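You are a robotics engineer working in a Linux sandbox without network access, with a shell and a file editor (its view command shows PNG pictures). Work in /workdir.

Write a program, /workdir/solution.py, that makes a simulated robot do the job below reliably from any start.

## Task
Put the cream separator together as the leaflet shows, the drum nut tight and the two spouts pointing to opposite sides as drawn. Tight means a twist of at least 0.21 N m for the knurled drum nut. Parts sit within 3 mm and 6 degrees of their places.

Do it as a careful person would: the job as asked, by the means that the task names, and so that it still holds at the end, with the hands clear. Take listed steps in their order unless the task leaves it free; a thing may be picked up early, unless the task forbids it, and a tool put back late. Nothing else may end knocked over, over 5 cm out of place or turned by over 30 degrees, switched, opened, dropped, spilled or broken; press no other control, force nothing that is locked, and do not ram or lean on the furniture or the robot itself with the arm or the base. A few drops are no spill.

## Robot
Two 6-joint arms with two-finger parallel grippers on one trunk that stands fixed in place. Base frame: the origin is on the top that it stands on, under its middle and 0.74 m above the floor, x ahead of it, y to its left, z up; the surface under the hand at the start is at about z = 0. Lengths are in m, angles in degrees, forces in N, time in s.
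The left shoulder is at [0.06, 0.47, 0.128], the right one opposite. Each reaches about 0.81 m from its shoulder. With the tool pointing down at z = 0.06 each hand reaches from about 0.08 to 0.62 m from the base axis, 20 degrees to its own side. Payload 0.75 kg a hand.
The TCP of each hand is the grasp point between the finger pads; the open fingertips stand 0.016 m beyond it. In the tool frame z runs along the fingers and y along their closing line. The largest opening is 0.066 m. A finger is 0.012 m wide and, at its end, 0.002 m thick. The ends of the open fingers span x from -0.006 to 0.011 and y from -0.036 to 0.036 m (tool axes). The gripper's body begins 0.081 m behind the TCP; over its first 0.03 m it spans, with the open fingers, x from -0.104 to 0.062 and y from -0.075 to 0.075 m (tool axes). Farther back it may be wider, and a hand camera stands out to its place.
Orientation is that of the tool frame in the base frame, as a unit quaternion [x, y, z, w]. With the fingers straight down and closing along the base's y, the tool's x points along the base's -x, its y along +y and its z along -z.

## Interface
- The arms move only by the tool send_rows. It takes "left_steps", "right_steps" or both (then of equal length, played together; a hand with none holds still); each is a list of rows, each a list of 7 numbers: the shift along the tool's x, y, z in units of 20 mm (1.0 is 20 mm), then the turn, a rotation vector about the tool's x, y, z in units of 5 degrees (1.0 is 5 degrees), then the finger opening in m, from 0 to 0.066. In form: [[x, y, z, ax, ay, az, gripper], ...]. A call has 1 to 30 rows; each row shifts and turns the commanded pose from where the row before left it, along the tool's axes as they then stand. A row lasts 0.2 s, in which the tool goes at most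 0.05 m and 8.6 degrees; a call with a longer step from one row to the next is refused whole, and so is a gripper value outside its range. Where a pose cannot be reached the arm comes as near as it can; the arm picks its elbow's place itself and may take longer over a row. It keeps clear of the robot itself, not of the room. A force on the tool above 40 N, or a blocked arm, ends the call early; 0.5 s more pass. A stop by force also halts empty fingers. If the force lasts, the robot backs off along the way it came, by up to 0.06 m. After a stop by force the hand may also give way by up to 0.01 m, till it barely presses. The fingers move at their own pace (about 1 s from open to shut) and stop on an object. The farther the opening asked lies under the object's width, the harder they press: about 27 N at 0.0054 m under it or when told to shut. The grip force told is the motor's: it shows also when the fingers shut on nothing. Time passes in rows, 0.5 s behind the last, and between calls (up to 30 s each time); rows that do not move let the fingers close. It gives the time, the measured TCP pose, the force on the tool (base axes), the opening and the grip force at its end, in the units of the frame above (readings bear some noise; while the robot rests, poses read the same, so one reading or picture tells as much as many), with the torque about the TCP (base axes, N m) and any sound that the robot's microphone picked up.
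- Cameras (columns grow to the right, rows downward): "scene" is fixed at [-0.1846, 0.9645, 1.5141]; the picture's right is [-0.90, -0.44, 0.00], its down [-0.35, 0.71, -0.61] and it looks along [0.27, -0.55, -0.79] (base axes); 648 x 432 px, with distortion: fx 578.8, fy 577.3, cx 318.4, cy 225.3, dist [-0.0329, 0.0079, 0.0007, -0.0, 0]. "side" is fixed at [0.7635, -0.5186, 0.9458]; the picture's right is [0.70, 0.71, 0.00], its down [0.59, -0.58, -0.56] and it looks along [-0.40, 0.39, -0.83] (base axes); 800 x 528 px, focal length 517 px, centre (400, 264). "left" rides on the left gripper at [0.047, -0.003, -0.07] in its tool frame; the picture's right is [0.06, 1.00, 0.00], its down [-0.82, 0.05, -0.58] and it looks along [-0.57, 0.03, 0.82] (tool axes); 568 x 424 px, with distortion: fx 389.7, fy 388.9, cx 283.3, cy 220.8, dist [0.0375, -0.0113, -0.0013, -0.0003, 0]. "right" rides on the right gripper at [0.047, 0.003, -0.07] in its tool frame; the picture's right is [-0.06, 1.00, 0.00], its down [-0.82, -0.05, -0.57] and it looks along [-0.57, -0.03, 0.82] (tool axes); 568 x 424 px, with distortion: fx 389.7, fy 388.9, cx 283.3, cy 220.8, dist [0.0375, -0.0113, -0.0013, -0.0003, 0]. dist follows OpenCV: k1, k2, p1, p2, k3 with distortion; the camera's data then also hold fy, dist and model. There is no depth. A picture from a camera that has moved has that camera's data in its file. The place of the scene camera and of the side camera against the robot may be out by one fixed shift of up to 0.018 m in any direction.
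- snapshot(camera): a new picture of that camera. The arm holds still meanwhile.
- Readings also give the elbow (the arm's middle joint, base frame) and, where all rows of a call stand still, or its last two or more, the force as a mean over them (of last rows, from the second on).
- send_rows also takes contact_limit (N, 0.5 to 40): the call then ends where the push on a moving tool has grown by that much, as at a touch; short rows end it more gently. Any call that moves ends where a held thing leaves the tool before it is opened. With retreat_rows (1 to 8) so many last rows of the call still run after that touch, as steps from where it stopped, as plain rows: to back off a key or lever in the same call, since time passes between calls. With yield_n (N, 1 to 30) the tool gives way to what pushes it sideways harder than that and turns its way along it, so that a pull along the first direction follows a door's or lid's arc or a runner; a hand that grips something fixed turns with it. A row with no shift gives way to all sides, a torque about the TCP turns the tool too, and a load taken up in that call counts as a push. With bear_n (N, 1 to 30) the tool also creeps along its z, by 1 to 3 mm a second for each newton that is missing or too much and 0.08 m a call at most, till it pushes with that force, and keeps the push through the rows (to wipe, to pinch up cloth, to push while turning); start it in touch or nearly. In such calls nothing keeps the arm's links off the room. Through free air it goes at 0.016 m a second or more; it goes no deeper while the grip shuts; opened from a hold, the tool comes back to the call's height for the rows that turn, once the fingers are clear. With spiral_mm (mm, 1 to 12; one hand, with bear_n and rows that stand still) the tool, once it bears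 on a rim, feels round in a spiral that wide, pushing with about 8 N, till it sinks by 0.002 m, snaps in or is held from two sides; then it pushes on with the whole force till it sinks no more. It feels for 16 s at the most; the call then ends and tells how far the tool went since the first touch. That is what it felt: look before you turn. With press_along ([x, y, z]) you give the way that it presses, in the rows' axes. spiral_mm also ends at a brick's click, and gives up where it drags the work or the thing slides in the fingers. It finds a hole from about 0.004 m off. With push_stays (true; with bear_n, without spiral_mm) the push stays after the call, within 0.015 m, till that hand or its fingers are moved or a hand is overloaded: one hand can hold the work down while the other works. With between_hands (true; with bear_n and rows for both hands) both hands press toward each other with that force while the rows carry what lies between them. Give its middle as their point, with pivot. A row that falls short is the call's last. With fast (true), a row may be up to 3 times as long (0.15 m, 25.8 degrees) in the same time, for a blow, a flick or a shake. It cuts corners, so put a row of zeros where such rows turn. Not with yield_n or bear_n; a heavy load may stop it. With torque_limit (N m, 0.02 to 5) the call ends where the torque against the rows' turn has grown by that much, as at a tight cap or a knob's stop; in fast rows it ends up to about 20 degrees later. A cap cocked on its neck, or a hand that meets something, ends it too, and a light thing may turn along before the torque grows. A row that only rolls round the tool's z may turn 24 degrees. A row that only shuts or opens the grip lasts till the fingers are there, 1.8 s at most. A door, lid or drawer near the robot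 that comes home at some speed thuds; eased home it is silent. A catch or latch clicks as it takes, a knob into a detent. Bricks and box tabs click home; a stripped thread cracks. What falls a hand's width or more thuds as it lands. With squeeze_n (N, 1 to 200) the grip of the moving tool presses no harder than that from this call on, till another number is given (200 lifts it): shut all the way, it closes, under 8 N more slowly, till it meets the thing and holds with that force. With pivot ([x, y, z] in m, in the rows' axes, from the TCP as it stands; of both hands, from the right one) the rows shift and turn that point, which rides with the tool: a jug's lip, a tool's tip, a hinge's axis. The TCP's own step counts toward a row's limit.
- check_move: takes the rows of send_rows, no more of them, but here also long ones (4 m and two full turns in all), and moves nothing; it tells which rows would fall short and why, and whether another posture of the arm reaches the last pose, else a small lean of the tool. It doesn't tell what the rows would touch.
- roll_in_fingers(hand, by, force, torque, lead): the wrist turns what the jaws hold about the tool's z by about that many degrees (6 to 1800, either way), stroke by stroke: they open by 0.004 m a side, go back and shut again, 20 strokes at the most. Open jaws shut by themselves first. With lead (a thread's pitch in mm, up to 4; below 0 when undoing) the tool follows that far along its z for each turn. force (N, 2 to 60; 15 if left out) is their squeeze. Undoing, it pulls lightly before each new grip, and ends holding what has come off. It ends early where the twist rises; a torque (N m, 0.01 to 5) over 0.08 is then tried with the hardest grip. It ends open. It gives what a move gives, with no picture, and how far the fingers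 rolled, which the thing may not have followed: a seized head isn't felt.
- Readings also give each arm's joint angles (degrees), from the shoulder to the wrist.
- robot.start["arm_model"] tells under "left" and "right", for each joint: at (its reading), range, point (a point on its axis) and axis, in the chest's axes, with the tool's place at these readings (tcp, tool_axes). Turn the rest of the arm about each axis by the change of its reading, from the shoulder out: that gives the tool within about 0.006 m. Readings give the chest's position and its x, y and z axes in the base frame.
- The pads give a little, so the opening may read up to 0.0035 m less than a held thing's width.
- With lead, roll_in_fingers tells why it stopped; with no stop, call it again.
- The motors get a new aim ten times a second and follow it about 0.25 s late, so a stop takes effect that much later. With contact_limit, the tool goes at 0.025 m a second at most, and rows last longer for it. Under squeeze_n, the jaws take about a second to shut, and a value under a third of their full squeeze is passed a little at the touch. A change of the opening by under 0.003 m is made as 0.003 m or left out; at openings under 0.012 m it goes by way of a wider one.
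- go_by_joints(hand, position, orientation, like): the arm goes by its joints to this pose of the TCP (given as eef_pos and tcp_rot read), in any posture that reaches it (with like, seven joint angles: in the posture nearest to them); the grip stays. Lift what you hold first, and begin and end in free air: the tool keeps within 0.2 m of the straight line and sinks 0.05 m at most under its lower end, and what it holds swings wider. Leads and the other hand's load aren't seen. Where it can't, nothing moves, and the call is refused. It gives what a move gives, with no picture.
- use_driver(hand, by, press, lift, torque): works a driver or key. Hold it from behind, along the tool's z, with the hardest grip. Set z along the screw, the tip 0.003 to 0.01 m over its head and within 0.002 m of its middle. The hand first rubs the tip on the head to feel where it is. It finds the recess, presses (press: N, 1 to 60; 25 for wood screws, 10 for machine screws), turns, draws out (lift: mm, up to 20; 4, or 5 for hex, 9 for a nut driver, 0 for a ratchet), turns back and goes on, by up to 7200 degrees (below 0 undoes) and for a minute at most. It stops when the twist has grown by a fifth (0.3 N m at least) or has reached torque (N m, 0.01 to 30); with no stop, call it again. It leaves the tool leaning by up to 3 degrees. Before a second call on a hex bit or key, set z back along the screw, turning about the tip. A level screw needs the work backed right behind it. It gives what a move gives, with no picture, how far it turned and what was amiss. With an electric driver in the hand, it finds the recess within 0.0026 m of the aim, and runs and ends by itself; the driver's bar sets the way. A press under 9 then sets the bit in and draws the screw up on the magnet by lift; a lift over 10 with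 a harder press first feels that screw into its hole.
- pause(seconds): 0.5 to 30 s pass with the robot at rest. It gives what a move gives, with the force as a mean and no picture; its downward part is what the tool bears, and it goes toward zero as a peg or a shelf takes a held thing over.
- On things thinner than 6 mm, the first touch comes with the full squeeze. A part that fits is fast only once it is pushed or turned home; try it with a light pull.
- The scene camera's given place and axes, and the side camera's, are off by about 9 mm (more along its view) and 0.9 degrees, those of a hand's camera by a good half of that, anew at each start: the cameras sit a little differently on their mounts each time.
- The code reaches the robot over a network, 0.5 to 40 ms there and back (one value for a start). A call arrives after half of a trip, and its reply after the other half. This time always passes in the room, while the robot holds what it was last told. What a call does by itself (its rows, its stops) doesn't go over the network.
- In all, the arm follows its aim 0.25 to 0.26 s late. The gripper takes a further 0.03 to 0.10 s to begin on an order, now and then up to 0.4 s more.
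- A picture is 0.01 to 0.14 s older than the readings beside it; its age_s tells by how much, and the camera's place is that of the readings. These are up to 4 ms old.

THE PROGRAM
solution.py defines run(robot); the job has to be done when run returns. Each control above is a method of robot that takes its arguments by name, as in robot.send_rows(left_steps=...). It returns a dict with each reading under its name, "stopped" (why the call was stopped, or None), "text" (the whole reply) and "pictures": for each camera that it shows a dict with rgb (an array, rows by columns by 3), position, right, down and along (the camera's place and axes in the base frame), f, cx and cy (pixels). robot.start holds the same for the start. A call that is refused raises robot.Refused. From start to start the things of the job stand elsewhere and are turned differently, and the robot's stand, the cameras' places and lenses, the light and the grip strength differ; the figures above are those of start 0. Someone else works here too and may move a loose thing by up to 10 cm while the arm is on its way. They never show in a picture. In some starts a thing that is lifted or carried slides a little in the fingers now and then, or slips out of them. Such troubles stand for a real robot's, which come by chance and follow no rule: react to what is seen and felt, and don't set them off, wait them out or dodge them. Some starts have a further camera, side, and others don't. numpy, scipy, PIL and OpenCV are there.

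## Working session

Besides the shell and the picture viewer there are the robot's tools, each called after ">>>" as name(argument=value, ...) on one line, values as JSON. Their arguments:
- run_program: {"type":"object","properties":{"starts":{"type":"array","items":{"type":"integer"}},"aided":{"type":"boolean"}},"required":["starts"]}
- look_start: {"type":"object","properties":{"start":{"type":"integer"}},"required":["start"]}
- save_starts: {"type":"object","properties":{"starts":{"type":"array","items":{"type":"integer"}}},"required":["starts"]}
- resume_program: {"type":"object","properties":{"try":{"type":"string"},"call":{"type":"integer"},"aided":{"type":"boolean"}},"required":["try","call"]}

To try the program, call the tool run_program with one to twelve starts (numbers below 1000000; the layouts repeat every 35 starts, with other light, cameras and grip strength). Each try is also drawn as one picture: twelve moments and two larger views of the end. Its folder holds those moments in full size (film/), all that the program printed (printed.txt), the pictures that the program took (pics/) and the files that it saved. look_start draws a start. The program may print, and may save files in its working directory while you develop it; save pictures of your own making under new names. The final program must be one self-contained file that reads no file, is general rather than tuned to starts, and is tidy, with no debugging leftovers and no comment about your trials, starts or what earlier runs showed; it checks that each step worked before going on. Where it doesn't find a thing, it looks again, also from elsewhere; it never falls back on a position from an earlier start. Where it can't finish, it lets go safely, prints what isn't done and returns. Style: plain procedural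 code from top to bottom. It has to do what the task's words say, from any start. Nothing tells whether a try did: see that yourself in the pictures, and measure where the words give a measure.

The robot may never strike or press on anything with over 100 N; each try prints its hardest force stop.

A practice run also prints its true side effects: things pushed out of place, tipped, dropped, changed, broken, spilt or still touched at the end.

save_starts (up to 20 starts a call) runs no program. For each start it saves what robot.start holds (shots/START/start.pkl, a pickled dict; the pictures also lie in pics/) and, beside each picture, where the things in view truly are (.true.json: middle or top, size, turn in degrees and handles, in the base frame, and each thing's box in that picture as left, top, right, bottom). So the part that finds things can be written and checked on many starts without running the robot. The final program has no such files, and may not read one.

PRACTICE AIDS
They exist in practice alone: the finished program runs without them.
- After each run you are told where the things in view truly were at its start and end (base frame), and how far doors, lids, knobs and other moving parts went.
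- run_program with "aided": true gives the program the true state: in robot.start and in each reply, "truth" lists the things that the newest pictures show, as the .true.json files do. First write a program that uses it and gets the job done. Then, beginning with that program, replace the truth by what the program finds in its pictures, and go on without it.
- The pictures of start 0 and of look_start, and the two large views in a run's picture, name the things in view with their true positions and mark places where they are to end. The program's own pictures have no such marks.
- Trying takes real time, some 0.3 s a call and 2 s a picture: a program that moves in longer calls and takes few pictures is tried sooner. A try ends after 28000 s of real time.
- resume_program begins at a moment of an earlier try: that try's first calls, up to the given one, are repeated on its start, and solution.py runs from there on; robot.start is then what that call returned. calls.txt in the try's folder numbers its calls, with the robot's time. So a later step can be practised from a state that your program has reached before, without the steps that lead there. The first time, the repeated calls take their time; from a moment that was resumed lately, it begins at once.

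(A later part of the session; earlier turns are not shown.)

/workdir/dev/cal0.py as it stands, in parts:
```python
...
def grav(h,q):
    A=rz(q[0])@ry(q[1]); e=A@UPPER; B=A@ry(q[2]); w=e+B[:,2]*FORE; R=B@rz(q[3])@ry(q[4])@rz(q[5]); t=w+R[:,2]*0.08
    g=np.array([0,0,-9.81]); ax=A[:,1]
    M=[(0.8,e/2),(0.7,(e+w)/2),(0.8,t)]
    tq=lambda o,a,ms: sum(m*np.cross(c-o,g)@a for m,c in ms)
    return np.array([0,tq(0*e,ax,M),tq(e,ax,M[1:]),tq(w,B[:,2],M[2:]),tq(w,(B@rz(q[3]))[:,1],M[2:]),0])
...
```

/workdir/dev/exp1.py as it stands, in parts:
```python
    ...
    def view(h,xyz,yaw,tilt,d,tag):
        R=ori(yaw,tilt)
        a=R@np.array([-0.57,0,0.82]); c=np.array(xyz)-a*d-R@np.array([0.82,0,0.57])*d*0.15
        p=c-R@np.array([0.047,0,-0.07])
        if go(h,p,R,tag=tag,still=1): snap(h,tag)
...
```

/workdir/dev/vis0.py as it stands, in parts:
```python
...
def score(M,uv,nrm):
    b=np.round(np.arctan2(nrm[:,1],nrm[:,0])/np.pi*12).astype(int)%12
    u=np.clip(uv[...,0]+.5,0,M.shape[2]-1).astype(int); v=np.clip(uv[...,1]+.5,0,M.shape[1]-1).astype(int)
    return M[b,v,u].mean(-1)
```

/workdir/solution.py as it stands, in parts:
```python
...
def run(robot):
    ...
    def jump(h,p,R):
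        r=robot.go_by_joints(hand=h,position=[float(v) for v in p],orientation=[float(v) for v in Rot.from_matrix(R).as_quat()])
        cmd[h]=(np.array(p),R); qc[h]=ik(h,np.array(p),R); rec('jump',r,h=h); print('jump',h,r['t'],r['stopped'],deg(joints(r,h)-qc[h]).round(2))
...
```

```bash
mkdir -p /workdir/src; cd /workdir; cat > src/10_head.py <<'EOF'
"""Puts the cream separator together.

All parts are found and measured by fitting their outlines in the pictures of the hand cameras.
The same fits calibrate the arms. Lengths are in mm and angles in radians unless a name or a
comment says otherwise; a pose is a 4 x 4 matrix.
"""
from types import SimpleNamespace as Record

import cv2
import numpy as np
from scipy.spatial.transform import Rotation

DEG = np.pi / 180
X, Y, Z = np.eye(3)
HANDS = ("left", "right")


# ---------------------------------------------------------------------------------------------
# Poses and kinematics

SHOULDER = {"left": np.array([60.0, 470.0, 128.0]), "right": np.array([60.0, -470.0, 128.0])}
JOINT_SIGNS = {"left": np.array([-1, 1, 1, -1, 1, -1]), "right": np.ones(6)}
UPPER_ARM = np.array([60.0, 0.0, 300.0])
FOREARM = 300.0
WRIST_TO_TOOL = 199.7
JOINT_RANGE = np.array([[-170, -100, 16, -165, 12, -170], [170, 67, 172, 165, 123, 170]]) * DEG


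def frame(position=(0, 0, 0), rotation=np.eye(3)):
    pose = np.eye(4)
    pose[:3, :3], pose[:3, 3] = rotation, position
    return pose


def turn(vector):
    """The rotation matrix of a rotation vector."""
    return cv2.Rodrigues(np.array(vector, float))[0]


def turn_between(start, end):
    """The rotation vector, in outer axes, that takes one pose's axes to another's."""
    return Rotation.from_matrix(end[:3, :3] @ start[:3, :3].T).as_rotvec()


def moved(pose, shift=(0, 0, 0), spin=(0, 0, 0)):
    """The pose shifted, and turned about its own origin, both in outer axes."""
    return frame(pose[:3, 3] + shift, turn(spin) @ pose[:3, :3])


def carry(pose, points):
    return points @ pose[:3, :3].T + pose[:3, 3]


def local(pose, points):
    return (points - pose[:3, 3]) @ pose[:3, :3]


def invert(pose):
    return np.linalg.inv(pose)


def length(vectors):
    return np.linalg.norm(vectors, axis=-1)


def unit(vectors):
    return vectors / np.maximum(length(vectors), 1e-12)[..., None]


def wrap(angle):
    return (angle + np.pi) % (2 * np.pi) - np.pi


def yaw_of(pose):
    return np.arctan2(pose[1, 0] - pose[0, 1], pose[0, 0] + pose[1, 1])


def lean_of(pose):
    return np.arccos(np.clip(pose[2, 2], -1, 1))


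def pointing(yaw, tilt):
    """Tool axes with a level closing line and the fingers tilted from straight down toward yaw."""
    return turn(yaw * Z) @ turn((np.pi - tilt) * Y)


def grid(*axes):
    return np.stack(np.meshgrid(*axes, indexing="ij"), -1).reshape(-1, len(axes)).astype(float)


def span(half, step):
    count = int(round(half / step))
    return np.arange(-count, count + 1) * step


def chain(hand, q):
    """The tool's pose at these joint angles, each joint's axis, and a point on each axis."""
    waist = turn(q[0] * Z)
    upper = waist @ turn(q[1] * Y)
    fore = upper @ turn(q[2] * Y)
    rolled = fore @ turn(q[3] * Z)
    tool = rolled @ turn(q[4] * Y) @ turn(q[5] * Z)
    shoulder = SHOULDER[hand]
    elbow = shoulder + upper @ UPPER_ARM
    wrist = elbow + FOREARM * fore[:, 2]
    axes = np.array([Z, waist[:, 1], waist[:, 1], fore[:, 2], rolled[:, 1], tool[:, 2]])
    points = np.array([shoulder, shoulder, elbow, wrist, wrist, wrist])
    return frame(wrist + WRIST_TO_TOOL * tool[:, 2], tool), axes, points


def unchain(hand, pose):
    """The joint angles for a tool pose, elbow up; None where the arm is too short."""
    wrist = pose[:3, 3] - WRIST_TO_TOOL * pose[:3, 2] - SHOULDER[hand]
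    upper, crook = length(UPPER_ARM), np.arctan2(UPPER_ARM[0], UPPER_ARM[2])
    cosine = (wrist @ wrist - upper ** 2 - FOREARM ** 2) / (2 * upper * FOREARM)
    if abs(cosine) > 1:
        return None
    bend = np.arccos(cosine)
    waist = np.arctan2(wrist[1], wrist[0])
    rise = (np.arctan2(length(wrist[:2]), wrist[2])
            - np.arctan2(FOREARM * np.sin(bend), upper + FOREARM * cosine))
    rest = (turn(waist * Z) @ turn((rise + bend) * Y)).T @ pose[:3, :3]
    return np.array([waist, rise - crook, bend + crook, np.arctan2(rest[1, 2], rest[0, 2]),
                     np.arccos(np.clip(rest[2, 2], -1, 1)), np.arctan2(rest[2, 1], -rest[2, 0])])


def tool_pose(arm, q=None):
    """Where the tool truly is, by the arm's calibration."""
    return arm.stand @ chain(arm.hand, arm.read + arm.offsets if q is None else q)[0]


def joints_for(arm, pose):
    """The true joint angles that put the tool at this pose; None if they are out of range."""
    q = unchain(arm.hand, invert(arm.stand) @ pose)
    return q if q is not None and joint_room(arm, q) > 0 else None


def joint_room(arm, q):
    """How far the nearest joint is from the end of its range."""
    read = q - arm.offsets
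    return min((read - JOINT_RANGE[0]).min(), (JOINT_RANGE[1] - read).min(), q[2] - 26 * DEG)


def read_pose(reading, hand):
    return frame(1000 * np.array(reading[hand + "_eef_pos"]),
                 Rotation.from_quat(reading[hand + "_tcp_rot"]).as_matrix())


def read_joints(reading, hand):
    """The joint readings, made finer with the help of the pose reading."""
    q = np.array(reading[hand + "_joint angles"])[[0, 1, 3, 4, 5, 6]] * DEG * JOINT_SIGNS[hand]
    pose, axes, points = chain(hand, q)
    told = read_pose(reading, hand)
    rows = np.vstack([np.cross(axes, pose[:3, 3] - points).T, axes.T * 900, np.eye(6) * 1200])
    gaps = np.r_[told[:3, 3] - pose[:3, 3], turn_between(pose, told) * 900, np.zeros(6)]
    return q + np.linalg.lstsq(rows * np.r_[[10] * 3, [1] * 9][:, None],
                               gaps * np.r_[[10] * 3, [1] * 9], rcond=None)[0]
EOF
cat > src/20_shapes.py <<'EOF'


# ---------------------------------------------------------------------------------------------
# Shapes: a profile (radius, height) that is turned about the z axis, plus straight edges

def shape(colour, profile=(), faint=(), edges=(), rest=0.0):
    """faint: profile corners that make no edge in a picture; rest: height where it is laid out."""
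    profile = np.array(profile, float).reshape(-1, 2)
    edges = np.array(edges, float).reshape(-1, 2, 3)
    ends = edges.reshape(-1, 3)
    radius = np.r_[profile[:, 0], length(ends[:, :2])].max()
    height = np.r_[profile[:, 1], ends[:, 2]].max()
    return Record(colour=colour, profile=profile, faint=faint, edges=edges, rest=rest,
                  radius=radius, height=height)


def polyline(*corners):
    return list(zip(corners, corners[1:]))


def mirrored(edges):
    return edges + [[(x, -y, z) for x, y, z in edge] for edge in edges]


def channel(height):
    """The upper edges of a spout's channel, which runs along x."""
    return mirrored([[(53, y, height), (115, y, height - 9)] for y in (6, 9)])


def finger_corners(opening):
    """The outline of the finger on the tool's +y side, as its hand's camera sees it."""
    corners = np.array([[15.0, 15.1, -15], [8.8, 1.55, 16.1], [8.8, 0.05, 16.1], [-1.0, -0.1, 15.9],
                        [-17.85, 4.6, -30]])
    return corners + Y * opening / 2


SHAPES = {
    "base": shape("red", [(71.9, 0), (71.9, 5.6), (70, 8), (62, 8), (53, 64.8), (46.5, 64.9),
                          (46.6, 69.9), (43.5, 73.2), (41.8, 72), (42, 64.8), (14.1, 65),
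                          (14.1, 66.9), (0, 66.9)]),
    "bottom": shape("white", [(15, 0), (15, 15), (32, 15), (32.1, 21.2), (26, 21.2), (26, 24.1),
                              (7, 24.1), (7, 87), (5.9, 88.6), (5.6, 99), (5, 100), (0, 100)]),
    "seal": shape("black", [(30, 1), (30, 3), (26, 3), (26, 1), (30, 1.01)], rest=16),
    "distributor": shape("white", [(25, 0), (25.1, 1.9), (13.4, 15.5), (10, 15.4), (10.1, 53),
                                   (9.5, 54), (7.1, 54), (7.2, 0)]),
    "disc": shape("white", [(25.5, 0), (25.5, 1.5), (13.8, 15), (10.4, 15), (10.4, 13.5), (24, 0.1)],
                  rest=21),
    "top disc": shape("brass", [(25.4, 0), (25.4, 1.2), (13.7, 14.3), (13.8, 23), (10.35, 23),
                                (10.4, 14), (24, 0.1)], rest=21),
    "hood": shape("white", [(31.1, 0), (31.1, 37), (18, 52), (18.1, 62), (7.2, 62), (7.2, 58)]),
    "nut": shape("brass", [(16, 0), (16, 14), (6, 14), (6, 0)]),
    "skim spout": shape("blue", [(51, 0), (51, 60), (46.8, 60), (46.6, 65.3), (45.1, 67), (43.2, 67),
                                 (43.4, 55.6), (46.6, 55), (46.6, 39), (35.8, 38.6), (35.9, 35.6)]),
    "cream spout": shape("yellow", [(51, 0), (51, 46), (46.8, 46), (46.6, 51.4), (45.1, 53),
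                                    (43.2, 53), (43.4, 41.4), (46.6, 41), (47, 23.8), (36, 21.4),
                                    (36.5, 19)]),
    "chamber": shape("white", [(51, 0), (51, 38), (46.8, 38), (47, 12.2), (24.3, 12.2), (24.4, 19.6),
                               (21.5, 19.6), (22, 12), (0, 12)]),
    "float": shape("orange", [(20, 0), (20.1, 9.8), (7.8, 9.7), (8, 23), (0, 23)]),
    "bowl": shape("white", [(46.5, 0), (46.5, 8), (86.5, 40), (87, 72), (83.3, 72), (84, 38),
                            (48.5, 9.5), (11.3, 10), (11.2, 27), (6, 27), (6, 10)]),
    "tap": shape("black", [(5.1, 0), (5.1, 59), (11, 59.4), (11, 80), (9.6, 81.4), (0, 81.4)]),
    "holder": shape("white", [(26, 0), (26, 5.5), (11, 7), (11, 27.7), (6, 27.7), (6, 5)]),
}
EOF
cat > src/30_vision.py <<'EOF'


# ---------------------------------------------------------------------------------------------
# Fitting shapes in pictures

def make_view(picture):
    rgb = picture["rgb"]
    told = frame(1000 * np.array(picture["position"]), Rotation.from_matrix(
        np.array([picture["right"], picture["down"], picture["along"]]).T).as_matrix())
    return Record(rgb=rgb, told=told, pose=told, directions=None,
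                  image=cv2.GaussianBlur(np.sqrt(rgb.astype(np.float32) + 4) * 8, (0, 0), 0.6),
                  focal=np.array([picture["f"], picture.get("fy", picture["f"])]),
                  centre=np.array([picture["cx"], picture["cy"]]),
                  lens=np.array(picture.get("dist", np.zeros(5))),
                  size=np.array(rgb.shape[1::-1]), covered=np.zeros(rgb.shape[:2], np.uint8))


def project(view, points):
    seen = local(view.pose, points)
    depth = np.maximum(seen[..., 2], 1.0)
    x, y = np.clip(seen[..., 0] / depth, -9, 9), np.clip(seen[..., 1] / depth, -9, 9)
    k1, k2, p1, p2, k3 = view.lens
    r2 = np.minimum(x * x + y * y, 1.5)
    gain = 1 + r2 * (k1 + r2 * (k2 + r2 * k3))
    return view.centre + view.focal * np.stack([x * gain + 2 * p1 * x * y + p2 * (r2 + 2 * x * x),
                                                y * gain + 2 * p2 * x * y + p1 * (r2 + 2 * y * y)], -1)


def pixel_motion(view, points):
    """For each point, the 2 x 3 matrix that tells how its pixel moves when it does."""
    seen = local(view.pose, points)
    slope = seen[:, :2] / seen[:, 2:]
    axes = view.pose[:3, :3].T
    return (axes[:2] - slope[:, :, None] * axes[2]) * (view.focal / seen[:, 2:])[:, :, None]


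def pixels_on_level(view, pixels, height):
    """Where the rays of these pixels meet a level plane."""
    rays = np.c_[(pixels - view.centre) / view.focal, np.ones(len(pixels))] @ view.pose[:3, :3].T
    eye = view.pose[:3, 3]
    return eye + rays * ((height - eye[2]) / np.minimum(rays[:, 2], -1e-3))[:, None]


def in_sight(view, pixels, border=4):
    inside = ((pixels > border) & (pixels < view.size - 1 - border)).all(-1)
    column, row = pixels[inside].astype(int).T
    inside[inside] = view.covered[row, column] == 0
    return inside


def hidden_by(profile, points, eye):
    """Which points a turned profile hides from the eye; all in the profile's own frame."""
    rays = unit(eye - points)
    rays[np.abs(rays[:, 2]) < 1e-4, 2] = 1e-4
    (r, z), (dr, dz) = profile[:-1].T, np.diff(profile, axis=0).T
    t0, t1 = (z - points[:, 2:]) / rays[:, 2:], dz / rays[:, 2:]
    x0, y0 = points[:, :1] + t0 * rays[:, :1], points[:, 1:2] + t0 * rays[:, 1:2]
    x1, y1 = t1 * rays[:, :1], t1 * rays[:, 1:2]
    a, b, c = x1 * x1 + y1 * y1 - dr * dr + 1e-30, x0 * x1 + y0 * y1 - r * dr, x0 * x0 + y0 * y0 - r * r
    square = b * b - a * c
    root = np.sqrt(np.maximum(square, 0))
    hit = np.zeros(square.shape, bool)
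    for s in ((root - b) / a, (-root - b) / a):
        hit |= (square > 0) & (s >= 0) & (s <= 1) & (t0 + s * t1 > 0.5)
    return hit.any(1)


def outline(form, eye, spacing):
    """Points on the edges that a shape shows to the eye, and their tangents, in its own frame."""
    points, tangents = [], []
    reach, bearing = max(length(eye[:2]), 1e-6), np.arctan2(eye[1], eye[0])
    for index, (r, z) in enumerate(form.profile):
        if r > 0 and index not in form.faint:
            count = int(np.clip(2 * np.pi * r / spacing, 10, 120))
            angles = bearing + (np.arange(count) + 0.5) * 2 * np.pi / count
            cos, sin = np.cos(angles), np.sin(angles)
            points.append(np.stack([r * cos, r * sin, np.full(count, z)], 1))
            tangents.append(np.stack([-sin, cos, np.zeros(count)], 1))
    lines = list(form.edges)
    for (r0, z0), (r1, z1) in zip(form.profile, form.profile[1:]):
        if z1 - z0 > 2.5:
            cosine = (r0 + (r1 - r0) * (eye[2] - z0) / (z1 - z0)) / reach
            for angle in bearing + np.array([-1, 1]) * np.arccos(cosine) if abs(cosine) < 1 else ():
                side = np.array([np.cos(angle), np.sin(angle), 0])
                lines.append((r0 * side + z0 * Z, r1 * side + z1 * Z))
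    for start, end in lines:
        along, ray = end - start, unit(eye - start)
        count = int(np.clip(length(along - ray * (along @ ray)) / spacing, 1, 60))
        points.append(start + along * ((np.arange(count) + 0.5) / count)[:, None])
        tangents.append(np.tile(unit(along), (count, 1)))
    points, tangents = np.vstack(points), np.vstack(tangents)
    shown = ~hidden_by(form.profile, points, eye) if len(form.profile) else slice(None)
    return points[shown], tangents[shown]


def unhidden(points, eye, others):
    """Which points no other thing hides from the eye."""
    shown = np.ones(len(points), bool)
    rays = eye - points
    for other in others:
        form = other.shape
        offset = carry(other.pose, Z * form.height / 2) - points
        along = np.clip((offset * rays).sum(1) / (rays * rays).sum(1), 0, 1)
        near = shown & (length(offset - along[:, None] * rays) < np.hypot(form.radius, form.height / 2))
        if near.any() and len(form.profile):
            shown[near] = ~hidden_by(form.profile, local(other.pose, points[near]), local(other.pose, eye))
    return shown


def visible_edges(view, form, pose, others=(), pixel_step=3.0):
    """Edge points of a shape that the picture should show, their normals in the picture, and the
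    share of its outline that they make up."""
    eye = view.pose[:3, 3]
    spacing = pixel_step * length(carry(pose, Z * form.height / 2) - eye) / view.focal[0]
    points, tangents = outline(form, local(pose, eye), spacing)
    total = max(len(points), 1)
    points, tangents = carry(pose, points), tangents @ pose[:3, :3].T
    keep = in_sight(view, project(view, points)) & (local(view.pose, points)[:, 2] > 10)
    keep[keep] = unhidden(points[keep], eye, others)
    points, tangents = points[keep], tangents[keep]
    along = unit(project(view, points + 0.1 * tangents) - project(view, points))
    return points, along[:, ::-1] * [1, -1], len(points) / total


def direction_maps(view):
    """For each of twelve directions, how clearly each pixel lies on an edge across it."""
    if view.directions is None:
        gx, gy = cv2.Sobel(view.image, -1, 1, 0, scale=0.125), cv2.Sobel(view.image, -1, 0, 1, scale=0.125)
        xx, xy, yy = (cv2.transform(product, np.ones((1, 3))) for product in (gx * gx, gx * gy, gy * gy))
        power = xx + yy
        strength = power / (power + 0.5 * cv2.GaussianBlur(power, (0, 0), 2.5) + 2) * (view.covered == 0)
        angle = (np.arctan2(2 * xy, xx - yy) * (128 / np.pi)).round().astype(int).astype(np.uint8)
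        maps = []
        for index in range(12):
            table = (255 * np.cos(np.pi * (np.arange(256) / 256 - index / 12)) ** 8).astype(np.float32)
            maps.append(cv2.GaussianBlur(strength * cv2.LUT(angle, table), (0, 0), 1.1).astype(np.uint8))
        view.directions = np.stack(maps)
    return view.directions


def edge_scores(view, points, normals, shifts):
    """For each shift of the points, how well they lie on edges of the picture (0 to 1)."""
    maps = direction_maps(view)
    layers = np.round(np.arctan2(normals[:, 1], normals[:, 0]) * 12 / np.pi).astype(np.int32) % 12
    start, motion = project(view, points) + 0.5, pixel_motion(view, points)
    column, row = (np.clip((shifts @ motion[:, k].T + start[:, k]).astype(np.int32), 0, view.size[k] - 1)
                   for k in (0, 1))
    return maps.ravel()[(layers * view.size[1] + row) * view.size[0] + column].mean(1) / 255


def best_pose(view, form, poses, shifts, others=()):
    """The best of these poses, each tried with all these shifts, and its score."""
    best, top = poses[0], 0.0
    for pose in poses:
        points, normals, _ = visible_edges(view, form, pose, others, 6.0)
        if len(points) >= 10:
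            every = len(points) // 100 + 1
            scores = edge_scores(view, points[::every], normals[::every], shifts)
            if scores.max() > top:
                best, top = moved(pose, shifts[scores.argmax()]), scores.max()
    return best, top


def sight_shifts(view, pose, across, along):
    """A grid of shifts across and along the line of sight, about a pixel and a half apart."""
    ray = pose[:3, 3] - view.pose[:3, 3]
    step = max(1.5 * length(ray) / view.focal[0], across / 14)
    side = unit(np.cross(ray, view.pose[:3, 1]))
    axes = np.array([side, np.cross(unit(ray), side), unit(ray)])
    return grid(span(across, step), span(across, step), span(along, 4 * step)) @ axes


def find_edges(view, pixels, normals, width):
    """For each pixel, the offset along its normal to the most likely edge, and that edge's strength."""
    offsets = span(np.ceil(2.5 * width) + 1, 0.5)
    line = pixels[:, None] + offsets[:, None] * normals[:, None]
    beside = (normals[:, ::-1] * [1, -1])[:, None]
    colours = sum(cv2.remap(view.image, (line + k * beside).astype(np.float32), None, cv2.INTER_LINEAR,
                            borderMode=cv2.BORDER_REPLICATE) for k in (-1, 0, 1)) / 3
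    change = length(colours[:, 2:] - colours[:, :-2])
    before, middle, after = change[:, :-2], change[:, 1:-1], change[:, 2:]
    offsets = offsets[2:-2]
    merit = ((middle >= after) & (middle > before)) * np.sqrt(middle) * np.exp(-0.5 * (offsets / width) ** 2)
    pick = np.arange(len(pixels)), merit.argmax(1)
    a, b, c = before[pick], middle[pick], after[pick]
    fine = np.clip(0.25 * (a - c) / np.minimum(a - 2 * b + c, -1e-6), -0.5, 0.5)
    return offsets[pick[1]] + fine, b * (merit[pick] > 0)


def fit_pose(view, form, pose, others=(), slack=(3.0, 2 * DEG), widths=(2.0, 1.5, 1.0, 1.0)):
    """Draws a shape's pose onto the picture's edges. Gives None if too little of it is in sight."""
    start = pose
    stiffness = np.diag(np.repeat(1 / np.square(slack), 3))
    for index, width in enumerate(widths):
        if index % 2 == 0:
            points, normals, share = visible_edges(view, form, pose, others)
            if len(points) < 20:
                return None
            own = local(pose, points)
        points = carry(pose, own)
        offsets, strength = find_edges(view, project(view, points), normals, width)
        weights = 2 * np.clip((strength - 2) / 8, 0, 1) / (1 + (offsets / (0.7 * width)) ** 2) ** 2
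        shift = np.einsum("ni,nij->nj", normals, pixel_motion(view, points))
        rows = np.c_[shift, np.cross(points - pose[:3, 3], shift)]
        information, pull = rows.T @ (rows * weights[:, None]), rows.T @ (weights * offsets)
        back = np.r_[start[:3, 3] - pose[:3, 3], turn_between(pose, start)]
        step = np.linalg.solve(information + stiffness, pull + stiffness @ back)
        pose = moved(pose, step[:3], step[3:])
    rest = np.linalg.solve(information + stiffness / 30, pull - information @ step)
    return Record(pose=pose, unbiased=moved(pose, rest[:3], rest[3:]), information=information,
                  share=share, count=len(points),
                  quality=np.mean((np.abs(offsets - rows @ step) < 0.8) & (strength > 3)))
EOF
cat > src/40_motion.py <<'EOF'


# ---------------------------------------------------------------------------------------------
# Moving the soft arms

WIDE = 66.0
SAG = np.array([0, -0.22, -0.11, -1.0, -0.7, 0]) * DEG        # per N m of weight on the joint
FRICTION = np.array([0.17, 0.49, 0.82, 0.16, 0.33, 0.23]) * DEG
FRICTION_PER_LOAD = np.array([0, 0.1, -0.09, 0, 0, 0]) * DEG
ROW_SHIFT, ROW_TURN = 48.0, 8.3 * DEG


def make_arm(hand):
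    return Record(hand=hand, offsets=np.zeros(6), stand=np.eye(4), told_mount=None, mount=None,
                  errors=np.zeros(17), read=None, width=WIDE, force=None, command=None,
                  trail=np.zeros((2, 6)), opening=WIDE, held=None, hold=None)


def take_reading(w, reading):
    for hand, arm in w.arms.items():
        arm.read = read_joints(reading, hand)
        arm.width = 1000 * reading[hand + "_gripper_width"]
        arm.force = np.array(reading[hand + "_force"])
    return reading


def trailing(arm, q):
    """How far each joint's aim has to be ahead of the joint to move it backward and forward."""
    pose, axes, points = chain(arm.hand, q)
    shoulder, elbow, wrist = points[1:4]
    centres = np.array([(shoulder + elbow) / 2, (elbow + wrist) / 2, wrist + 80 * pose[:3, 2]])
    masses = np.array([0.8, 0.7, 0.8]) * (np.arange(3) >= np.array([[3], [0], [1], [2], [2], [3]]))
    levers = np.einsum("jm,jmk->jk", masses, centres - points[:, None]) / 1000
    load = (np.cross(levers, -9.81 * Z) * axes).sum(1)
    friction = FRICTION + FRICTION_PER_LOAD * np.abs(load)
    return SAG * load + np.array([-friction, friction]) + arm.trail


def aim_at(w, arm, pose):
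    """Goes to a pose, as the arm reads it, close by. After that the arm's aim is known."""
    take_reading(w, w.robot.go_by_joints(
        hand=arm.hand, position=(pose[:3, 3] / 1000).tolist(),
        orientation=Rotation.from_matrix(pose[:3, :3]).as_quat().tolist()))
    arm.command = pose


def send_poses(w, arm, poses, **options):
    """Sends the arm's aim through these poses. Tells why it was stopped, if it was."""
    rows = []
    for pose in poses:
        shift, spin = pose[:3, 3] - arm.command[:3, 3], turn_between(arm.command, pose)
        count = int(max(length(shift) / ROW_SHIFT, length(spin) / ROW_TURN)) + 1
        for _ in range(count):
            axes = arm.command[:3, :3]
            rows.append(np.r_[shift @ axes / 20 / count, spin @ axes / (5 * DEG) / count,
                              arm.opening / 1000].tolist())
            arm.command = moved(arm.command, shift / count, spin / count)
    for first in range(0, len(rows), 30):
        reading = w.robot.send_rows(**{arm.hand + "_steps": rows[first:first + 30]}, **options)
        if take_reading(w, reading)["stopped"]:
            return reading["stopped"]
    return None


def drive(w, arm, path, free=True, **options):
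    """Takes the arm through these true joint angles, aiming ahead by what each joint trails.
    In free air it learns from where the arm ends. Tells why it was stopped, if it was."""
    before, anchor, side, aims = arm.read, arm.read, np.zeros(6), []
    for q in path:
        goal = q - arm.offsets
        going = np.abs(goal - anchor) > 0.012 * DEG
        side, anchor = np.where(going, np.sign(goal - anchor), side), np.where(going, goal, anchor)
        back, forth = trailing(arm, goal)
        aims.append(goal + (forth + back) / 2 + side * (forth - back) / 2)
    stopped = send_poses(w, arm, [chain(arm.hand, aim)[0] for aim in aims + aims[-1:]], **options)
    if free and not stopped:
        miss = (goal - arm.read) * np.abs(side)
        far = np.abs(goal - before).max() > 3 * DEG
        arm.trail += 0.8 * miss * np.where([side < 0, side > 0], 1.0, 0.5 if far else 0.0)
    return stopped


def eased(count):
    """Shares of a way for so many rows, with a soft start and end."""
    speeds = np.minimum(np.minimum(np.arange(count) + 0.7, np.arange(count)[::-1] + 0.35), 2)
    return np.cumsum(speeds) / speeds.sum()


def joint_path(arm, start, end, pace=34.0):
    """Joint angles from start to end, moving all joints evenly."""
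    poses = [tool_pose(arm, start + (end - start) * share) for share in np.linspace(0, 1, 5)]
    far = sum(max(length(b[:3, 3] - a[:3, 3]) / pace, length(turn_between(a, b)) / (7 * DEG))
              for a, b in zip(poses, poses[1:]))
    return [start + (end - start) * share for share in eased(int(far + 2.5))]


def straight_path(arm, start, end, pace):
    """Joint angles along the straight line between two tool poses; None if it is out of reach."""
    shift, spin = end[:3, 3] - start[:3, 3], turn_between(start, end)
    far = max(length(shift) / pace, length(spin) / (7 * DEG))
    path = [unchain(arm.hand, invert(arm.stand) @ moved(start, shift * share, spin * share))
            for share in eased(int(far + 2.2))]
    return None if any(q is None for q in path) else path


def glide(w, arm, pose, pace=15.0, free=True, **options):
    """Moves the tool straight to a pose."""
    return drive(w, arm, straight_path(arm, tool_pose(arm), pose, pace), free, **options)


def settle(w, arm, pose, tolerance=0.3, tries=4):
    """Corrects what is left after a move, until the tool is at the pose."""
    for _ in range(tries):
        now = tool_pose(arm)
        miss = (pose[:3, 3] - now[:3, 3]) * [1, 1, 0.6]
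        if length(miss) < tolerance and length(turn_between(now, pose)) < 1.2 * tolerance * DEG:
            return
        glide(w, arm, pose, 5.0)
EOF
cat > dev/harness.py <<'EOF'


# ===== practice harness (not part of the final program) =====
import pickle as _pickle, time as _time, traceback as _tb, os as _os
np.set_printoptions(precision=2, suppress=True, linewidth=200)
class _Logged:
    def __init__(s, robot, n=0):
        s._r = robot; s.start = robot.start; s.Refused = robot.Refused; s.n = n; s.t = robot.start.get('t', 0)
        s.log = [dict(n=n, name='start', args={}, r=s._strip(robot.start))]
    def _strip(s, r):
        r = dict(r); r['pictures'] = {k: {a: b for a, b in v.items() if a != 'rgb'} for k, v in (r.get('pictures') or {}).items()}; return r
    def __getattr__(s, name):
        f = getattr(s._r, name)
        def call(**k):
            s.n += 1
            try: r = f(**k)
            except Exception as e:
                s.log.append(dict(n=s.n, name=name, args=k, r=None, err=str(e))); raise
            s.t = r.get('t', s.t); s.log.append(dict(n=s.n, name=name, args=k, r=s._strip(r))); return r
        return call
    def save(s): _pickle.dump(s.log, open('log.pkl', 'wb'))
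_run = run
def run(robot):
    robot = _Logged(robot)
    try: _run(robot)
    except Exception: print(_tb.format_exc()[-900:])
    finally: robot.save(); print('calls', robot.n, 't', robot.t, 'cpu', round(_time.process_time()))
EOF
cat > dev/exp3.py <<'EOF'

SURVEY = {"left": [(5, 260, 250, -10), (-5, 440, 240, 0), (-30, 470, 230, 0), (-52, 480, 220, 0), (-75, 440, 230, -8), (-80, 270, 240, -15), (-40, 260, 250, -15)],
          "right": [(-35, 260, 250, -10), (-15, 440, 240, 0), (10, 470, 240, 0), (32, 480, 230, 0), (52, 480, 220, 0), (75, 440, 230, -8), (85, 210, 230, -22), (48, 260, 250, -15), (10, 260, 250, -15)]}
def polar(arm, az, r, z, tilt, yaw=0):
    return frame(SHOULDER[arm.hand] * [1, 1, 0] + turn(az * DEG * Z) @ [r, 0, z], pointing((az + yaw) * DEG, tilt * DEG))
def run(robot):
    w = Record(robot=robot, arms={h: make_arm(h) for h in HANDS})
    take_reading(w, robot.start)
    def swing(arm, pose):
        q = joints_for(arm, pose)
        if q is None: print('unreachable', pose[:3, 3]); return False
        s = drive(w, arm, joint_path(arm, arm.read + arm.offsets, q))
        if s: print('stopped', s)
        return True
    for arm in w.arms.values():
        aim_at(w, arm, moved(read_pose(robot.start, arm.hand), 10 * Z))
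    for h in ('right', 'left'):
        arm = w.arms[h]; az = arm.read[0] / DEG
        swing(arm, polar(arm, az, 260, 260, 0)); swing(arm, polar(arm, 0, 260, 260, 0))
    for h in HANDS:
        arm = w.arms[h]; s = -1 if h == 'left' else 1
        for i, v in enumerate(SURVEY[h]):
            if swing(arm, polar(arm, *v)): robot.snapshot(camera=h)
            if abs(v[0]) == 52:
                for yaw, tilt, d in ((50, 5, 250), (-50, 5, 250), (0, 22, 230)):
                    R = pointing((52 * s + yaw) * DEG, tilt * DEG)
                    c = np.array([410, -10, 40]) - d * R @ unit(np.array([-0.42, 0, 0.9]))
                    if swing(arm, frame(c - R @ [47, 0, -70], R)): robot.snapshot(camera=h)
                pose = frame([410, -10, 200], pointing(52 * s * DEG, 25 * DEG)); swing(arm, pose)
                for d in ([0, 0, -10], [1, -1, -3], [0, 0, -4], [0, 0, -15], [-1, 0.5, 0], [0, 0, -4], [0, 0, 12], [0, 0, -10]):
                    pose = moved(pose, d); out = []
                    for k in range(4):
                        glide(w, arm, pose, 5.0); now = tool_pose(arm)
                        out.append(np.r_[now[:3, 3] - pose[:3, 3], length(turn_between(pose, now)) / DEG])
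                    open('settle.txt', 'a').write(f'{h} {d} ' + ' '.join(map(str, out)) + '\n')
        swing(arm, polar(arm, 0, 260, 260, 0))
EOF
cat src/*.py dev/exp3.py dev/harness.py > solution.py; python3 - <<'EOF'
import sys; sys.path.insert(0,'/workdir')
from solution import *
for h in HANDS:
    arm=make_arm(h)
    for v in SURVEY[h]:
        p=polar(arm,*v); q=joints_for(arm,p); print(h,v,p[:3,3],None if q is None else q/DEG, None if q is None else np.abs(chain(h,q)[0]-p).max())
    s=-1 if h=='left' else 1
    for yaw, tilt, d in ((50, 5, 250), (-50, 5, 250), (0, 22, 230)):
        R = pointing((52 * s + yaw) * DEG, tilt * DEG)
        c = np.array([410, -10, 40]) - d * R @ unit(np.array([-0.42, 0, 0.9])); p=frame(c - R @ [47, 0, -70], R); q=joints_for(arm,p); print(p[:3,3],None if q is None else q/DEG)
sys.path.insert(0,'/workdir/dev'); import cal0
q=np.array([.5,.6,1.,.3,1.2,.2]); G=cal0.grav('right',q); print(G); print(trailing(make_arm('right'),q)/DEG, SAG*G/DEG+(FRICTION+FRICTION_PER_LOAD*abs(G))/DEG)
EOF
```

```text
left (5, 260, 250, -10) [319.01 492.66 250.  ] [  5.   -12.26  99.82  -0.   102.44  -0.  ] 1.1368683772161603e-13
left (-5, 440, 240, 0) [498.33 431.65 240.  ] [-5.   16.52 65.59  0.   97.88 -0.  ] 5.684341886080802e-14
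left (-30, 470, 230, 0) [467.03 235.   230.  ] [-30.    23.41  56.96   0.    99.64  -0.  ] 5.684341886080802e-14
left (-52, 480, 220, 0) [355.52  91.75 220.  ] [-52.    25.59  55.38   0.    99.02   0.  ] 5.684341886080802e-14
left (-75, 440, 230, -8) [173.88  44.99 230.  ] [-75.    22.76  58.36  -0.   106.88   0.  ] 8.526512829121202e-14
left (-80, 270, 240, -15) [106.89 204.1  240.  ] [-80.    -7.25  97.3    0.   104.95  -0.  ] 8.526512829121202e-14
left (-40, 260, 250, -15) [259.17 302.88 250.  ] [-40.    -9.09  97.34  -0.   106.75  -0.  ] 2.842170943040401e-14
[337.9   -7.48 190.83] None
[425.    60.57 190.83] [-46.79  43.95  29.1   -4.23 104.05  54.08]
[349.38  67.59 149.51] [-54.68  13.7   89.91   1.24  54.42  -3.21]
right (-35, 260, 250, -10) [ 272.98 -619.13  250.  ] [-35.   -12.26  99.82  -0.   102.44  -0.  ] 1.1368683772161603e-13
right (-15, 440, 240, 0) [ 485.01 -583.88  240.  ] [-15.    16.52  65.59  -0.    97.88  -0.  ] 1.1368683772161603e-13
right (10, 470, 240, 0) [ 522.86 -388.39  240.  ] [ 10.    23.91  54.22  -0.   101.88   0.  ] 1.1368683772161603e-13
right (32, 480, 230, 0) [ 467.06 -215.64  230.  ] [ 32.    26.08  52.65   0.   101.27  -0.  ] 5.684341886080802e-14
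right (52, 480, 220, 0) [355.52 -91.75 220.  ] [52.   25.59 55.38 -0.   99.02 -0.  ] 5.684341886080802e-14
right (75, 440, 230, -8) [173.88 -44.99 230.  ] [ 75.    22.76  58.36   0.   106.88  -0.  ] 8.526512829121202e-14
right (85, 210, 230, -22) [  78.3 -260.8  230. ] [ 85.   -14.05 107.57   0.   108.48  -0.  ] 8.526512829121202e-14
right (48, 260, 250, -15) [ 233.97 -276.78  250.  ] [ 48.    -9.09  97.34  -0.   106.75  -0.  ] 2.842170943040401e-14
right (10, 260, 250, -15) [ 316.05 -424.85  250.  ] [ 10.    -9.09  97.34   0.   106.75   0.  ] 8.526512829121202e-14
[425.   -80.57 190.83] [ 45.29  37.46  40.98   4.23  98.79 -55.96]
[337.9  -12.52 190.83] [60.31 38.19 39.68 -4.31 99.48 57.5 ]
[349.38 -87.59 149.51] [53.05 10.73 94.13 -0.49 53.15  1.27]
[ 0.    7.67  3.59 -0.17  0.2   0.  ]
[[-0.17 -2.95 -0.89  0.01 -0.47 -0.23]
 [ 0.17 -0.43  0.1   0.33  0.19  0.23]] [ 0.17 -0.43  0.1   0.33  0.19  0.23]
```

```bash
cd /workdir; cat >> dev/exp3.py <<'EOF'
    if abs(robot.start['left_eef_pos'][0] - 0.2916) < 0.001:
        L, Rr = w.arms['left'], w.arms['right']; L.opening = 30
        swing(L, frame([285, 86, 220], pointing(-60 * DEG, 0))); swing(L, frame([285, 86, 150], pointing(-22 * DEG, 0)))
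        swing(Rr, polar(Rr, 68, 380, 230, 45)); robot.snapshot(camera='right')
        swing(L, frame([285, 86, 150], pointing(68 * DEG, 0))); robot.snapshot(camera='right')
EOF
cat src/*.py dev/exp3.py dev/harness.py > solution.py
```

```text
(no output)
```

>>> run_program(starts=[0,13,18,16,25,30])

```text
start 0: the program ran to its end; ended at 1 s after 2 calls; force stops 0; side effects: none; picture: runs/008_start0/film.png
truly, at the start (base frame, m): drum bottom middle [0.163, -0.176, 0.05], turned 3.0 degrees; drum seal middle [0.247, 0.019, 0.018], turned -97.0 degrees; milk distributor middle [0.261, -0.11, 0.027], turned -168.0 degrees; cone disc middle [0.377, 0.397, 0.028], turned -100.0 degrees; cone disc middle [0.363, 0.318, 0.028], turned -100.0 degrees; cone disc middle [0.35, 0.239, 0.028], turned -100.0 degrees; cone disc middle [0.456, 0.383, 0.028], turned -100.0 degrees; cone disc middle [0.442, 0.304, 0.028], turned -100.0 degrees; cone disc middle [0.428, 0.225, 0.028], turned -100.0 degrees; cone disc middle [0.535, 0.369, 0.028], turned -100.0 degrees; cone disc middle [0.521, 0.29, 0.028], turned -100.0 degrees; brass top disc middle [0.507, 0.212, 0.032], turned -100.0 degrees; drum hood middle [0.349, 0.114, 0.031], turned 168.0 degrees; skim milk spout middle [0.407, -0.233, 0.034], turned -95.0 degrees; cream spout middle [0.265, -0.467, 0.027], turned -88.0 degrees; float chamber middle [0.078, -0.301, 0.019], turned 57.0 degrees
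truly, at the end (base frame, m): drum bottom middle [0.163, -0.176, 0.05], turned 3.0 degrees; drum seal middle [0.247, 0.019, 0.018], turned -97.0 degrees; milk distributor middle [0.261, -0.11, 0.027], turned -168.0 degrees; cone disc middle [0.377, 0.397, 0.028], turned -100.0 degrees; cone disc middle [0.363, 0.318, 0.028], turned -100.0 degrees; cone disc middle [0.35, 0.239, 0.028], turned -100.0 degrees; cone disc middle [0.456, 0.383, 0.028], turned -100.0 degrees; cone disc middle [0.442, 0.304, 0.028], turned -100.0 degrees; cone disc middle [0.428, 0.225, 0.028], turned -100.0 degrees; cone disc middle [0.535, 0.369, 0.028], turned -100.0 degrees; cone disc middle [0.521, 0.29, 0.028], turned -100.0 degrees; brass top disc middle [0.507, 0.212, 0.032], turned -100.0 degrees; drum hood middle [0.349, 0.114, 0.031], turned 168.0 degrees; skim milk spout middle [0.407, -0.233, 0.034], turned -95.0 degrees; cream spout middle [0.265, -0.467, 0.027], turned -88.0 degrees; float chamber middle [0.078, -0.301, 0.019], turned 57.0 degrees
^^
  File "solution.py", line 567, in run
    aim_at(w, arm, moved(read_pose(robot.start, arm.hand), 10 * Z))
    ~~~~~~^^^^^^^^^^^^^^^^^^^^^^^^^^^^^^^^^^^^^^^^^^^^^^^^^^^^^^^^^
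  File "solution.py", line 474, in aim_at
    take_reading(w, w.robot.go_by_joints(
                    ~~~~~~~~~~~~~~~~~~~~^
        hand=arm.hand, position=(pose[:3, 3] / 1000).tolist(),
        ^^^^^^^^^^^^^^^^^^^^^^^^^^^^^^^^^^^^^^^^^^^^^^^^^^^^^^
        orientation=Rotation.from_matrix(pose[:3, :3]).as_quat().tolist()))
        ^^^^^^^^^^^^^^^^^^^^^^^^^^^^^^^^^^^^^^^^^^^^^^^^^^^^^^^^^^^^^^^^^^
  File "solution.py", line 608, in call
    try: r = f(**k)
             ~^^^^^
           ~~~~~~~~~~~~^^
Refused: it found no way there; nothing moved

calls 2 t 0.8 cpu 0

start 13: the program ran to its end; ended at 146 s after 116 calls; force stops 0; side effects: none; picture: runs/008_start13/film.png
truly, at the start (base frame, m): drum bottom middle [0.142, -0.115, 0.05], turned -118.0 degrees; drum seal middle [0.272, -0.142, 0.018], turned -97.0 degrees; milk distributor middle [0.125, 0.076, 0.027], turned -47.0 degrees; cone disc middle [0.383, 0.335, 0.028], turned -97.0 degrees; cone disc middle [0.374, 0.255, 0.028], turned -97.0 degrees; cone disc middle [0.364, 0.176, 0.028], turned -97.0 degrees; cone disc middle [0.463, 0.325, 0.028], turned -97.0 degrees; cone disc middle [0.453, 0.246, 0.028], turned -97.0 degrees; cone disc middle [0.443, 0.166, 0.028], turned -97.0 degrees; cone disc middle [0.542, 0.315, 0.028], turned -97.0 degrees; cone disc middle [0.532, 0.236, 0.028], turned -97.0 degrees; brass top disc middle [0.523, 0.157, 0.032], turned -97.0 degrees; drum hood middle [0.425, 0.054, 0.031], turned -74.0 degrees; skim milk spout middle [0.265, -0.275, 0.034], turned 165.0 degrees; cream spout middle [0.43, -0.321, 0.027], turned -88.0 degrees; float chamber middle [0.259, -0.425, 0.019], turned -16.0 degrees
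truly, at the end (base frame, m): drum bottom middle [0.142, -0.115, 0.05], turned -118.0 degrees; drum seal middle [0.272, -0.142, 0.018], turned -97.0 degrees; milk distributor middle [0.125, 0.076, 0.027], turned -47.0 degrees; cone disc middle [0.383, 0.335, 0.028], turned -97.0 degrees; cone disc middle [0.374, 0.255, 0.028], turned -97.0 degrees; cone disc middle [0.364, 0.176, 0.028], turned -97.0 degrees; cone disc middle [0.463, 0.325, 0.028], turned -97.0 degrees; cone disc middle [0.453, 0.246, 0.028], turned -97.0 degrees; cone disc middle [0.443, 0.166, 0.028], turned -97.0 degrees; cone disc middle [0.542, 0.315, 0.028], turned -97.0 degrees; cone disc middle [0.532, 0.236, 0.028], turned -97.0 degrees; brass top disc middle [0.523, 0.157, 0.032], turned -97.0 degrees; drum hood middle [0.425, 0.054, 0.031], turned -74.0 degrees; skim milk spout middle [0.265, -0.275, 0.034], turned 165.0 degrees; cream spout middle [0.43, -0.321, 0.027], turned -88.0 degrees; float chamber middle [0.259, -0.425, 0.019], turned -16.0 degrees
unreachable [337.9   -7.48 190.83]
calls 116 t 146.2 cpu 1

start 18: the program ran to its end; ended at 145 s after 116 calls; force stops 0; side effects: none; picture: runs/008_start18/film.png
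truly, at the start (base frame, m): drum bottom middle [0.17, 0.073, 0.05], turned 12.0 degrees; drum seal middle [0.231, -0.105, 0.018], turned -64.0 degrees; milk distributor middle [0.652, 0.203, 0.027], turned 86.0 degrees; cone disc middle [0.36, 0.341, 0.028], turned -93.0 degrees; cone disc middle [0.355, 0.261, 0.028], turned -93.0 degrees; cone disc middle [0.35, 0.181, 0.028], turned -93.0 degrees; cone disc middle [0.44, 0.336, 0.028], turned -93.0 degrees; cone disc middle [0.435, 0.256, 0.028], turned -93.0 degrees; cone disc middle [0.43, 0.176, 0.028], turned -93.0 degrees; cone disc middle [0.519, 0.331, 0.028], turned -93.0 degrees; cone disc middle [0.515, 0.251, 0.028], turned -93.0 degrees; brass top disc middle [0.51, 0.171, 0.032], turned -93.0 degrees; drum hood middle [0.428, 0.056, 0.031], turned -19.0 degrees; skim milk spout middle [0.322, -0.298, 0.034], turned -86.0 degrees; cream spout middle [0.449, -0.276, 0.027], turned -93.0 degrees; float chamber middle [0.307, -0.5, 0.019], turned 146.0 degrees
truly, at the end (base frame, m): drum bottom middle [0.17, 0.073, 0.05], turned 12.0 degrees; drum seal middle [0.231, -0.105, 0.018], turned -64.0 degrees; milk distributor middle [0.652, 0.203, 0.027], turned 86.0 degrees; cone disc middle [0.36, 0.341, 0.028], turned -93.0 degrees; cone disc middle [0.355, 0.261, 0.028], turned -93.0 degrees; cone disc middle [0.35, 0.181, 0.028], turned -93.0 degrees; cone disc middle [0.44, 0.336, 0.028], turned -93.0 degrees; cone disc middle [0.435, 0.256, 0.028], turned -93.0 degrees; cone disc middle [0.43, 0.176, 0.028], turned -93.0 degrees; cone disc middle [0.519, 0.331, 0.028], turned -93.0 degrees; cone disc middle [0.515, 0.251, 0.028], turned -93.0 degrees; brass top disc middle [0.51, 0.171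, 0.032], turned -93.0 degrees; drum hood middle [0.428, 0.056, 0.031], turned -19.0 degrees; skim milk spout middle [0.322, -0.298, 0.034], turned -86.0 degrees; cream spout middle [0.449, -0.276, 0.027], turned -93.0 degrees; float chamber middle [0.307, -0.5, 0.019], turned 146.0 degrees
unreachable [337.9   -7.48 190.83]
calls 116 t 144.9 cpu 1

start 16: the program ran to its end; ended at 144 s after 116 calls; force stops 0; side effects: none; picture: runs/008_start16/film.png
truly, at the start (base frame, m): drum bottom middle [0.116, -0.029, 0.05], turned -82.0 degrees; drum seal middle [0.232, -0.055, 0.018], turned -63.0 degrees; milk distributor middle [0.262, 0.326, 0.027], turned 96.0 degrees; cone disc middle [0.382, 0.342, 0.028], turned -102.0 degrees; cone disc middle [0.365, 0.264, 0.028], turned -102.0 degrees; cone disc middle [0.349, 0.185, 0.028], turned -102.0 degrees; cone disc middle [0.46, 0.325, 0.028], turned -102.0 degrees; cone disc middle [0.444, 0.247, 0.028], turned -102.0 degrees; cone disc middle [0.427, 0.169, 0.028], turned -102.0 degrees; cone disc middle [0.539, 0.308, 0.028], turned -102.0 degrees; cone disc middle [0.522, 0.23, 0.028], turned -102.0 degrees; brass top disc middle [0.505, 0.152, 0.032], turned -102.0 degrees; drum hood middle [0.201, 0.086, 0.031], turned -158.0 degrees; skim milk spout middle [0.235, -0.27, 0.034], turned -112.0 degrees; cream spout middle [0.426, -0.229, 0.027], turned -105.0 degrees; float chamber middle [0.237, -0.509, 0.019], turned -2.0 degrees
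truly, at the end (base frame, m): drum bottom middle [0.116, -0.029, 0.05], turned -82.0 degrees; drum seal middle [0.232, -0.055, 0.018], turned -63.0 degrees; milk distributor middle [0.262, 0.326, 0.027], turned 96.0 degrees; cone disc middle [0.382, 0.342, 0.028], turned -102.0 degrees; cone disc middle [0.365, 0.264, 0.028], turned -102.0 degrees; cone disc middle [0.349, 0.185, 0.028], turned -102.0 degrees; cone disc middle [0.46, 0.325, 0.028], turned -102.0 degrees; cone disc middle [0.444, 0.247, 0.028], turned -102.0 degrees; cone disc middle [0.427, 0.169, 0.028], turned -102.0 degrees; cone disc middle [0.539, 0.308, 0.028], turned -102.0 degrees; cone disc middle [0.522, 0.23, 0.028], turned -102.0 degrees; brass top disc middle [0.505, 0.152, 0.032], turned -102.0 degrees; drum hood middle [0.201, 0.086, 0.031], turned -158.0 degrees; skim milk spout middle [0.235, -0.27, 0.034], turned -112.0 degrees; cream spout middle [0.426, -0.229, 0.027], turned -105.0 degrees; float chamber middle [0.237, -0.509, 0.019], turned -2.0 degrees
unreachable [337.9   -7.48 190.83]
calls 116 t 144.2 cpu 1

start 25: the program ran to its end; ended at 147 s after 116 calls; force stops 0; side effects: none; picture: runs/008_start25/film.png
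truly, at the start (base frame, m): drum bottom middle [0.148, 0.149, 0.05], turned 48.0 degrees; drum seal middle [0.27, 0.088, 0.018], turned -72.0 degrees; milk distributor middle [0.443, 0.155, 0.027], turned -169.0 degrees; cone disc middle [0.374, 0.44, 0.028], turned -86.0 degrees; cone disc middle [0.38, 0.36, 0.028], turned -86.0 degrees; cone disc middle [0.385, 0.28, 0.028], turned -86.0 degrees; cone disc middle [0.454, 0.445, 0.028], turned -86.0 degrees; cone disc middle [0.459, 0.365, 0.028], turned -86.0 degrees; cone disc middle [0.465, 0.286, 0.028], turned -86.0 degrees; cone disc middle [0.534, 0.451, 0.028], turned -86.0 degrees; cone disc middle [0.539, 0.371, 0.028], turned -86.0 degrees; brass top disc middle [0.545, 0.291, 0.032], turned -86.0 degrees; drum hood middle [0.534, 0.177, 0.031], turned -53.0 degrees; skim milk spout middle [0.204, -0.159, 0.034], turned 6.0 degrees; cream spout middle [0.425, -0.132, 0.027], turned -76.0 degrees; float chamber middle [0.224, -0.346, 0.019], turned -92.0 degrees
truly, at the end (base frame, m): drum bottom middle [0.148, 0.149, 0.05], turned 48.0 degrees; drum seal middle [0.27, 0.088, 0.018], turned -72.0 degrees; milk distributor middle [0.443, 0.155, 0.027], turned -169.0 degrees; cone disc middle [0.374, 0.44, 0.028], turned -86.0 degrees; cone disc middle [0.38, 0.36, 0.028], turned -86.0 degrees; cone disc middle [0.385, 0.28, 0.028], turned -86.0 degrees; cone disc middle [0.454, 0.445, 0.028], turned -86.0 degrees; cone disc middle [0.459, 0.365, 0.028], turned -86.0 degrees; cone disc middle [0.465, 0.286, 0.028], turned -86.0 degrees; cone disc middle [0.534, 0.451, 0.028], turned -86.0 degrees; cone disc middle [0.539, 0.371, 0.028], turned -86.0 degrees; brass top disc middle [0.545, 0.291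, 0.032], turned -86.0 degrees; drum hood middle [0.534, 0.177, 0.031], turned -53.0 degrees; skim milk spout middle [0.204, -0.159, 0.034], turned 6.0 degrees; cream spout middle [0.425, -0.132, 0.027], turned -76.0 degrees; float chamber middle [0.224, -0.346, 0.019], turned -92.0 degrees
unreachable [337.9   -7.48 190.83]
calls 116 t 146.9 cpu 1

start 30: the program ran to its end; ended at 149 s after 116 calls; force stops 0; side effects: none; picture: runs/008_start30/film.png
truly, at the start (base frame, m): drum bottom middle [0.452, 0.123, 0.05], turned -97.0 degrees; drum seal middle [0.34, 0.032, 0.018], turned -62.0 degrees; milk distributor middle [0.149, 0.016, 0.027], turned 175.0 degrees; cone disc middle [0.289, 0.38, 0.028], turned -89.0 degrees; cone disc middle [0.29, 0.3, 0.028], turned -89.0 degrees; cone disc middle [0.291, 0.22, 0.028], turned -89.0 degrees; cone disc middle [0.369, 0.381, 0.028], turned -89.0 degrees; cone disc middle [0.37, 0.301, 0.028], turned -89.0 degrees; cone disc middle [0.371, 0.221, 0.028], turned -89.0 degrees; cone disc middle [0.449, 0.382, 0.028], turned -89.0 degrees; cone disc middle [0.45, 0.302, 0.028], turned -89.0 degrees; brass top disc middle [0.451, 0.222, 0.032], turned -89.0 degrees; drum hood middle [0.509, -0.007, 0.031], turned 86.0 degrees; skim milk spout middle [0.215, -0.313, 0.034], turned -35.0 degrees; cream spout middle [0.395, -0.226, 0.027], turned -93.0 degrees; float chamber middle [0.228, -0.56, 0.019], turned 179.0 degrees
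truly, at the end (base frame, m): drum bottom middle [0.452, 0.123, 0.05], turned -97.0 degrees; drum seal middle [0.34, 0.032, 0.018], turned -62.0 degrees; milk distributor middle [0.149, 0.016, 0.027], turned 175.0 degrees; cone disc middle [0.289, 0.38, 0.028], turned -89.0 degrees; cone disc middle [0.29, 0.3, 0.028], turned -89.0 degrees; cone disc middle [0.291, 0.22, 0.028], turned -89.0 degrees; cone disc middle [0.369, 0.381, 0.028], turned -89.0 degrees; cone disc middle [0.37, 0.301, 0.028], turned -89.0 degrees; cone disc middle [0.371, 0.221, 0.028], turned -89.0 degrees; cone disc middle [0.449, 0.382, 0.028], turned -89.0 degrees; cone disc middle [0.45, 0.302, 0.028], turned -89.0 degrees; brass top disc middle [0.451, 0.222, 0.032], turned -89.0 degrees; drum hood middle [0.509, -0.007, 0.031], turned 86.0 degrees; skim milk spout middle [0.215, -0.313, 0.034], turned -35.0 degrees; cream spout middle [0.395, -0.226, 0.027], turned -93.0 degrees; float chamber middle [0.228, -0.56, 0.019], turned 179.0 degrees
unreachable [337.9   -7.48 190.83]
calls 116 t 149.4 cpu 1
```

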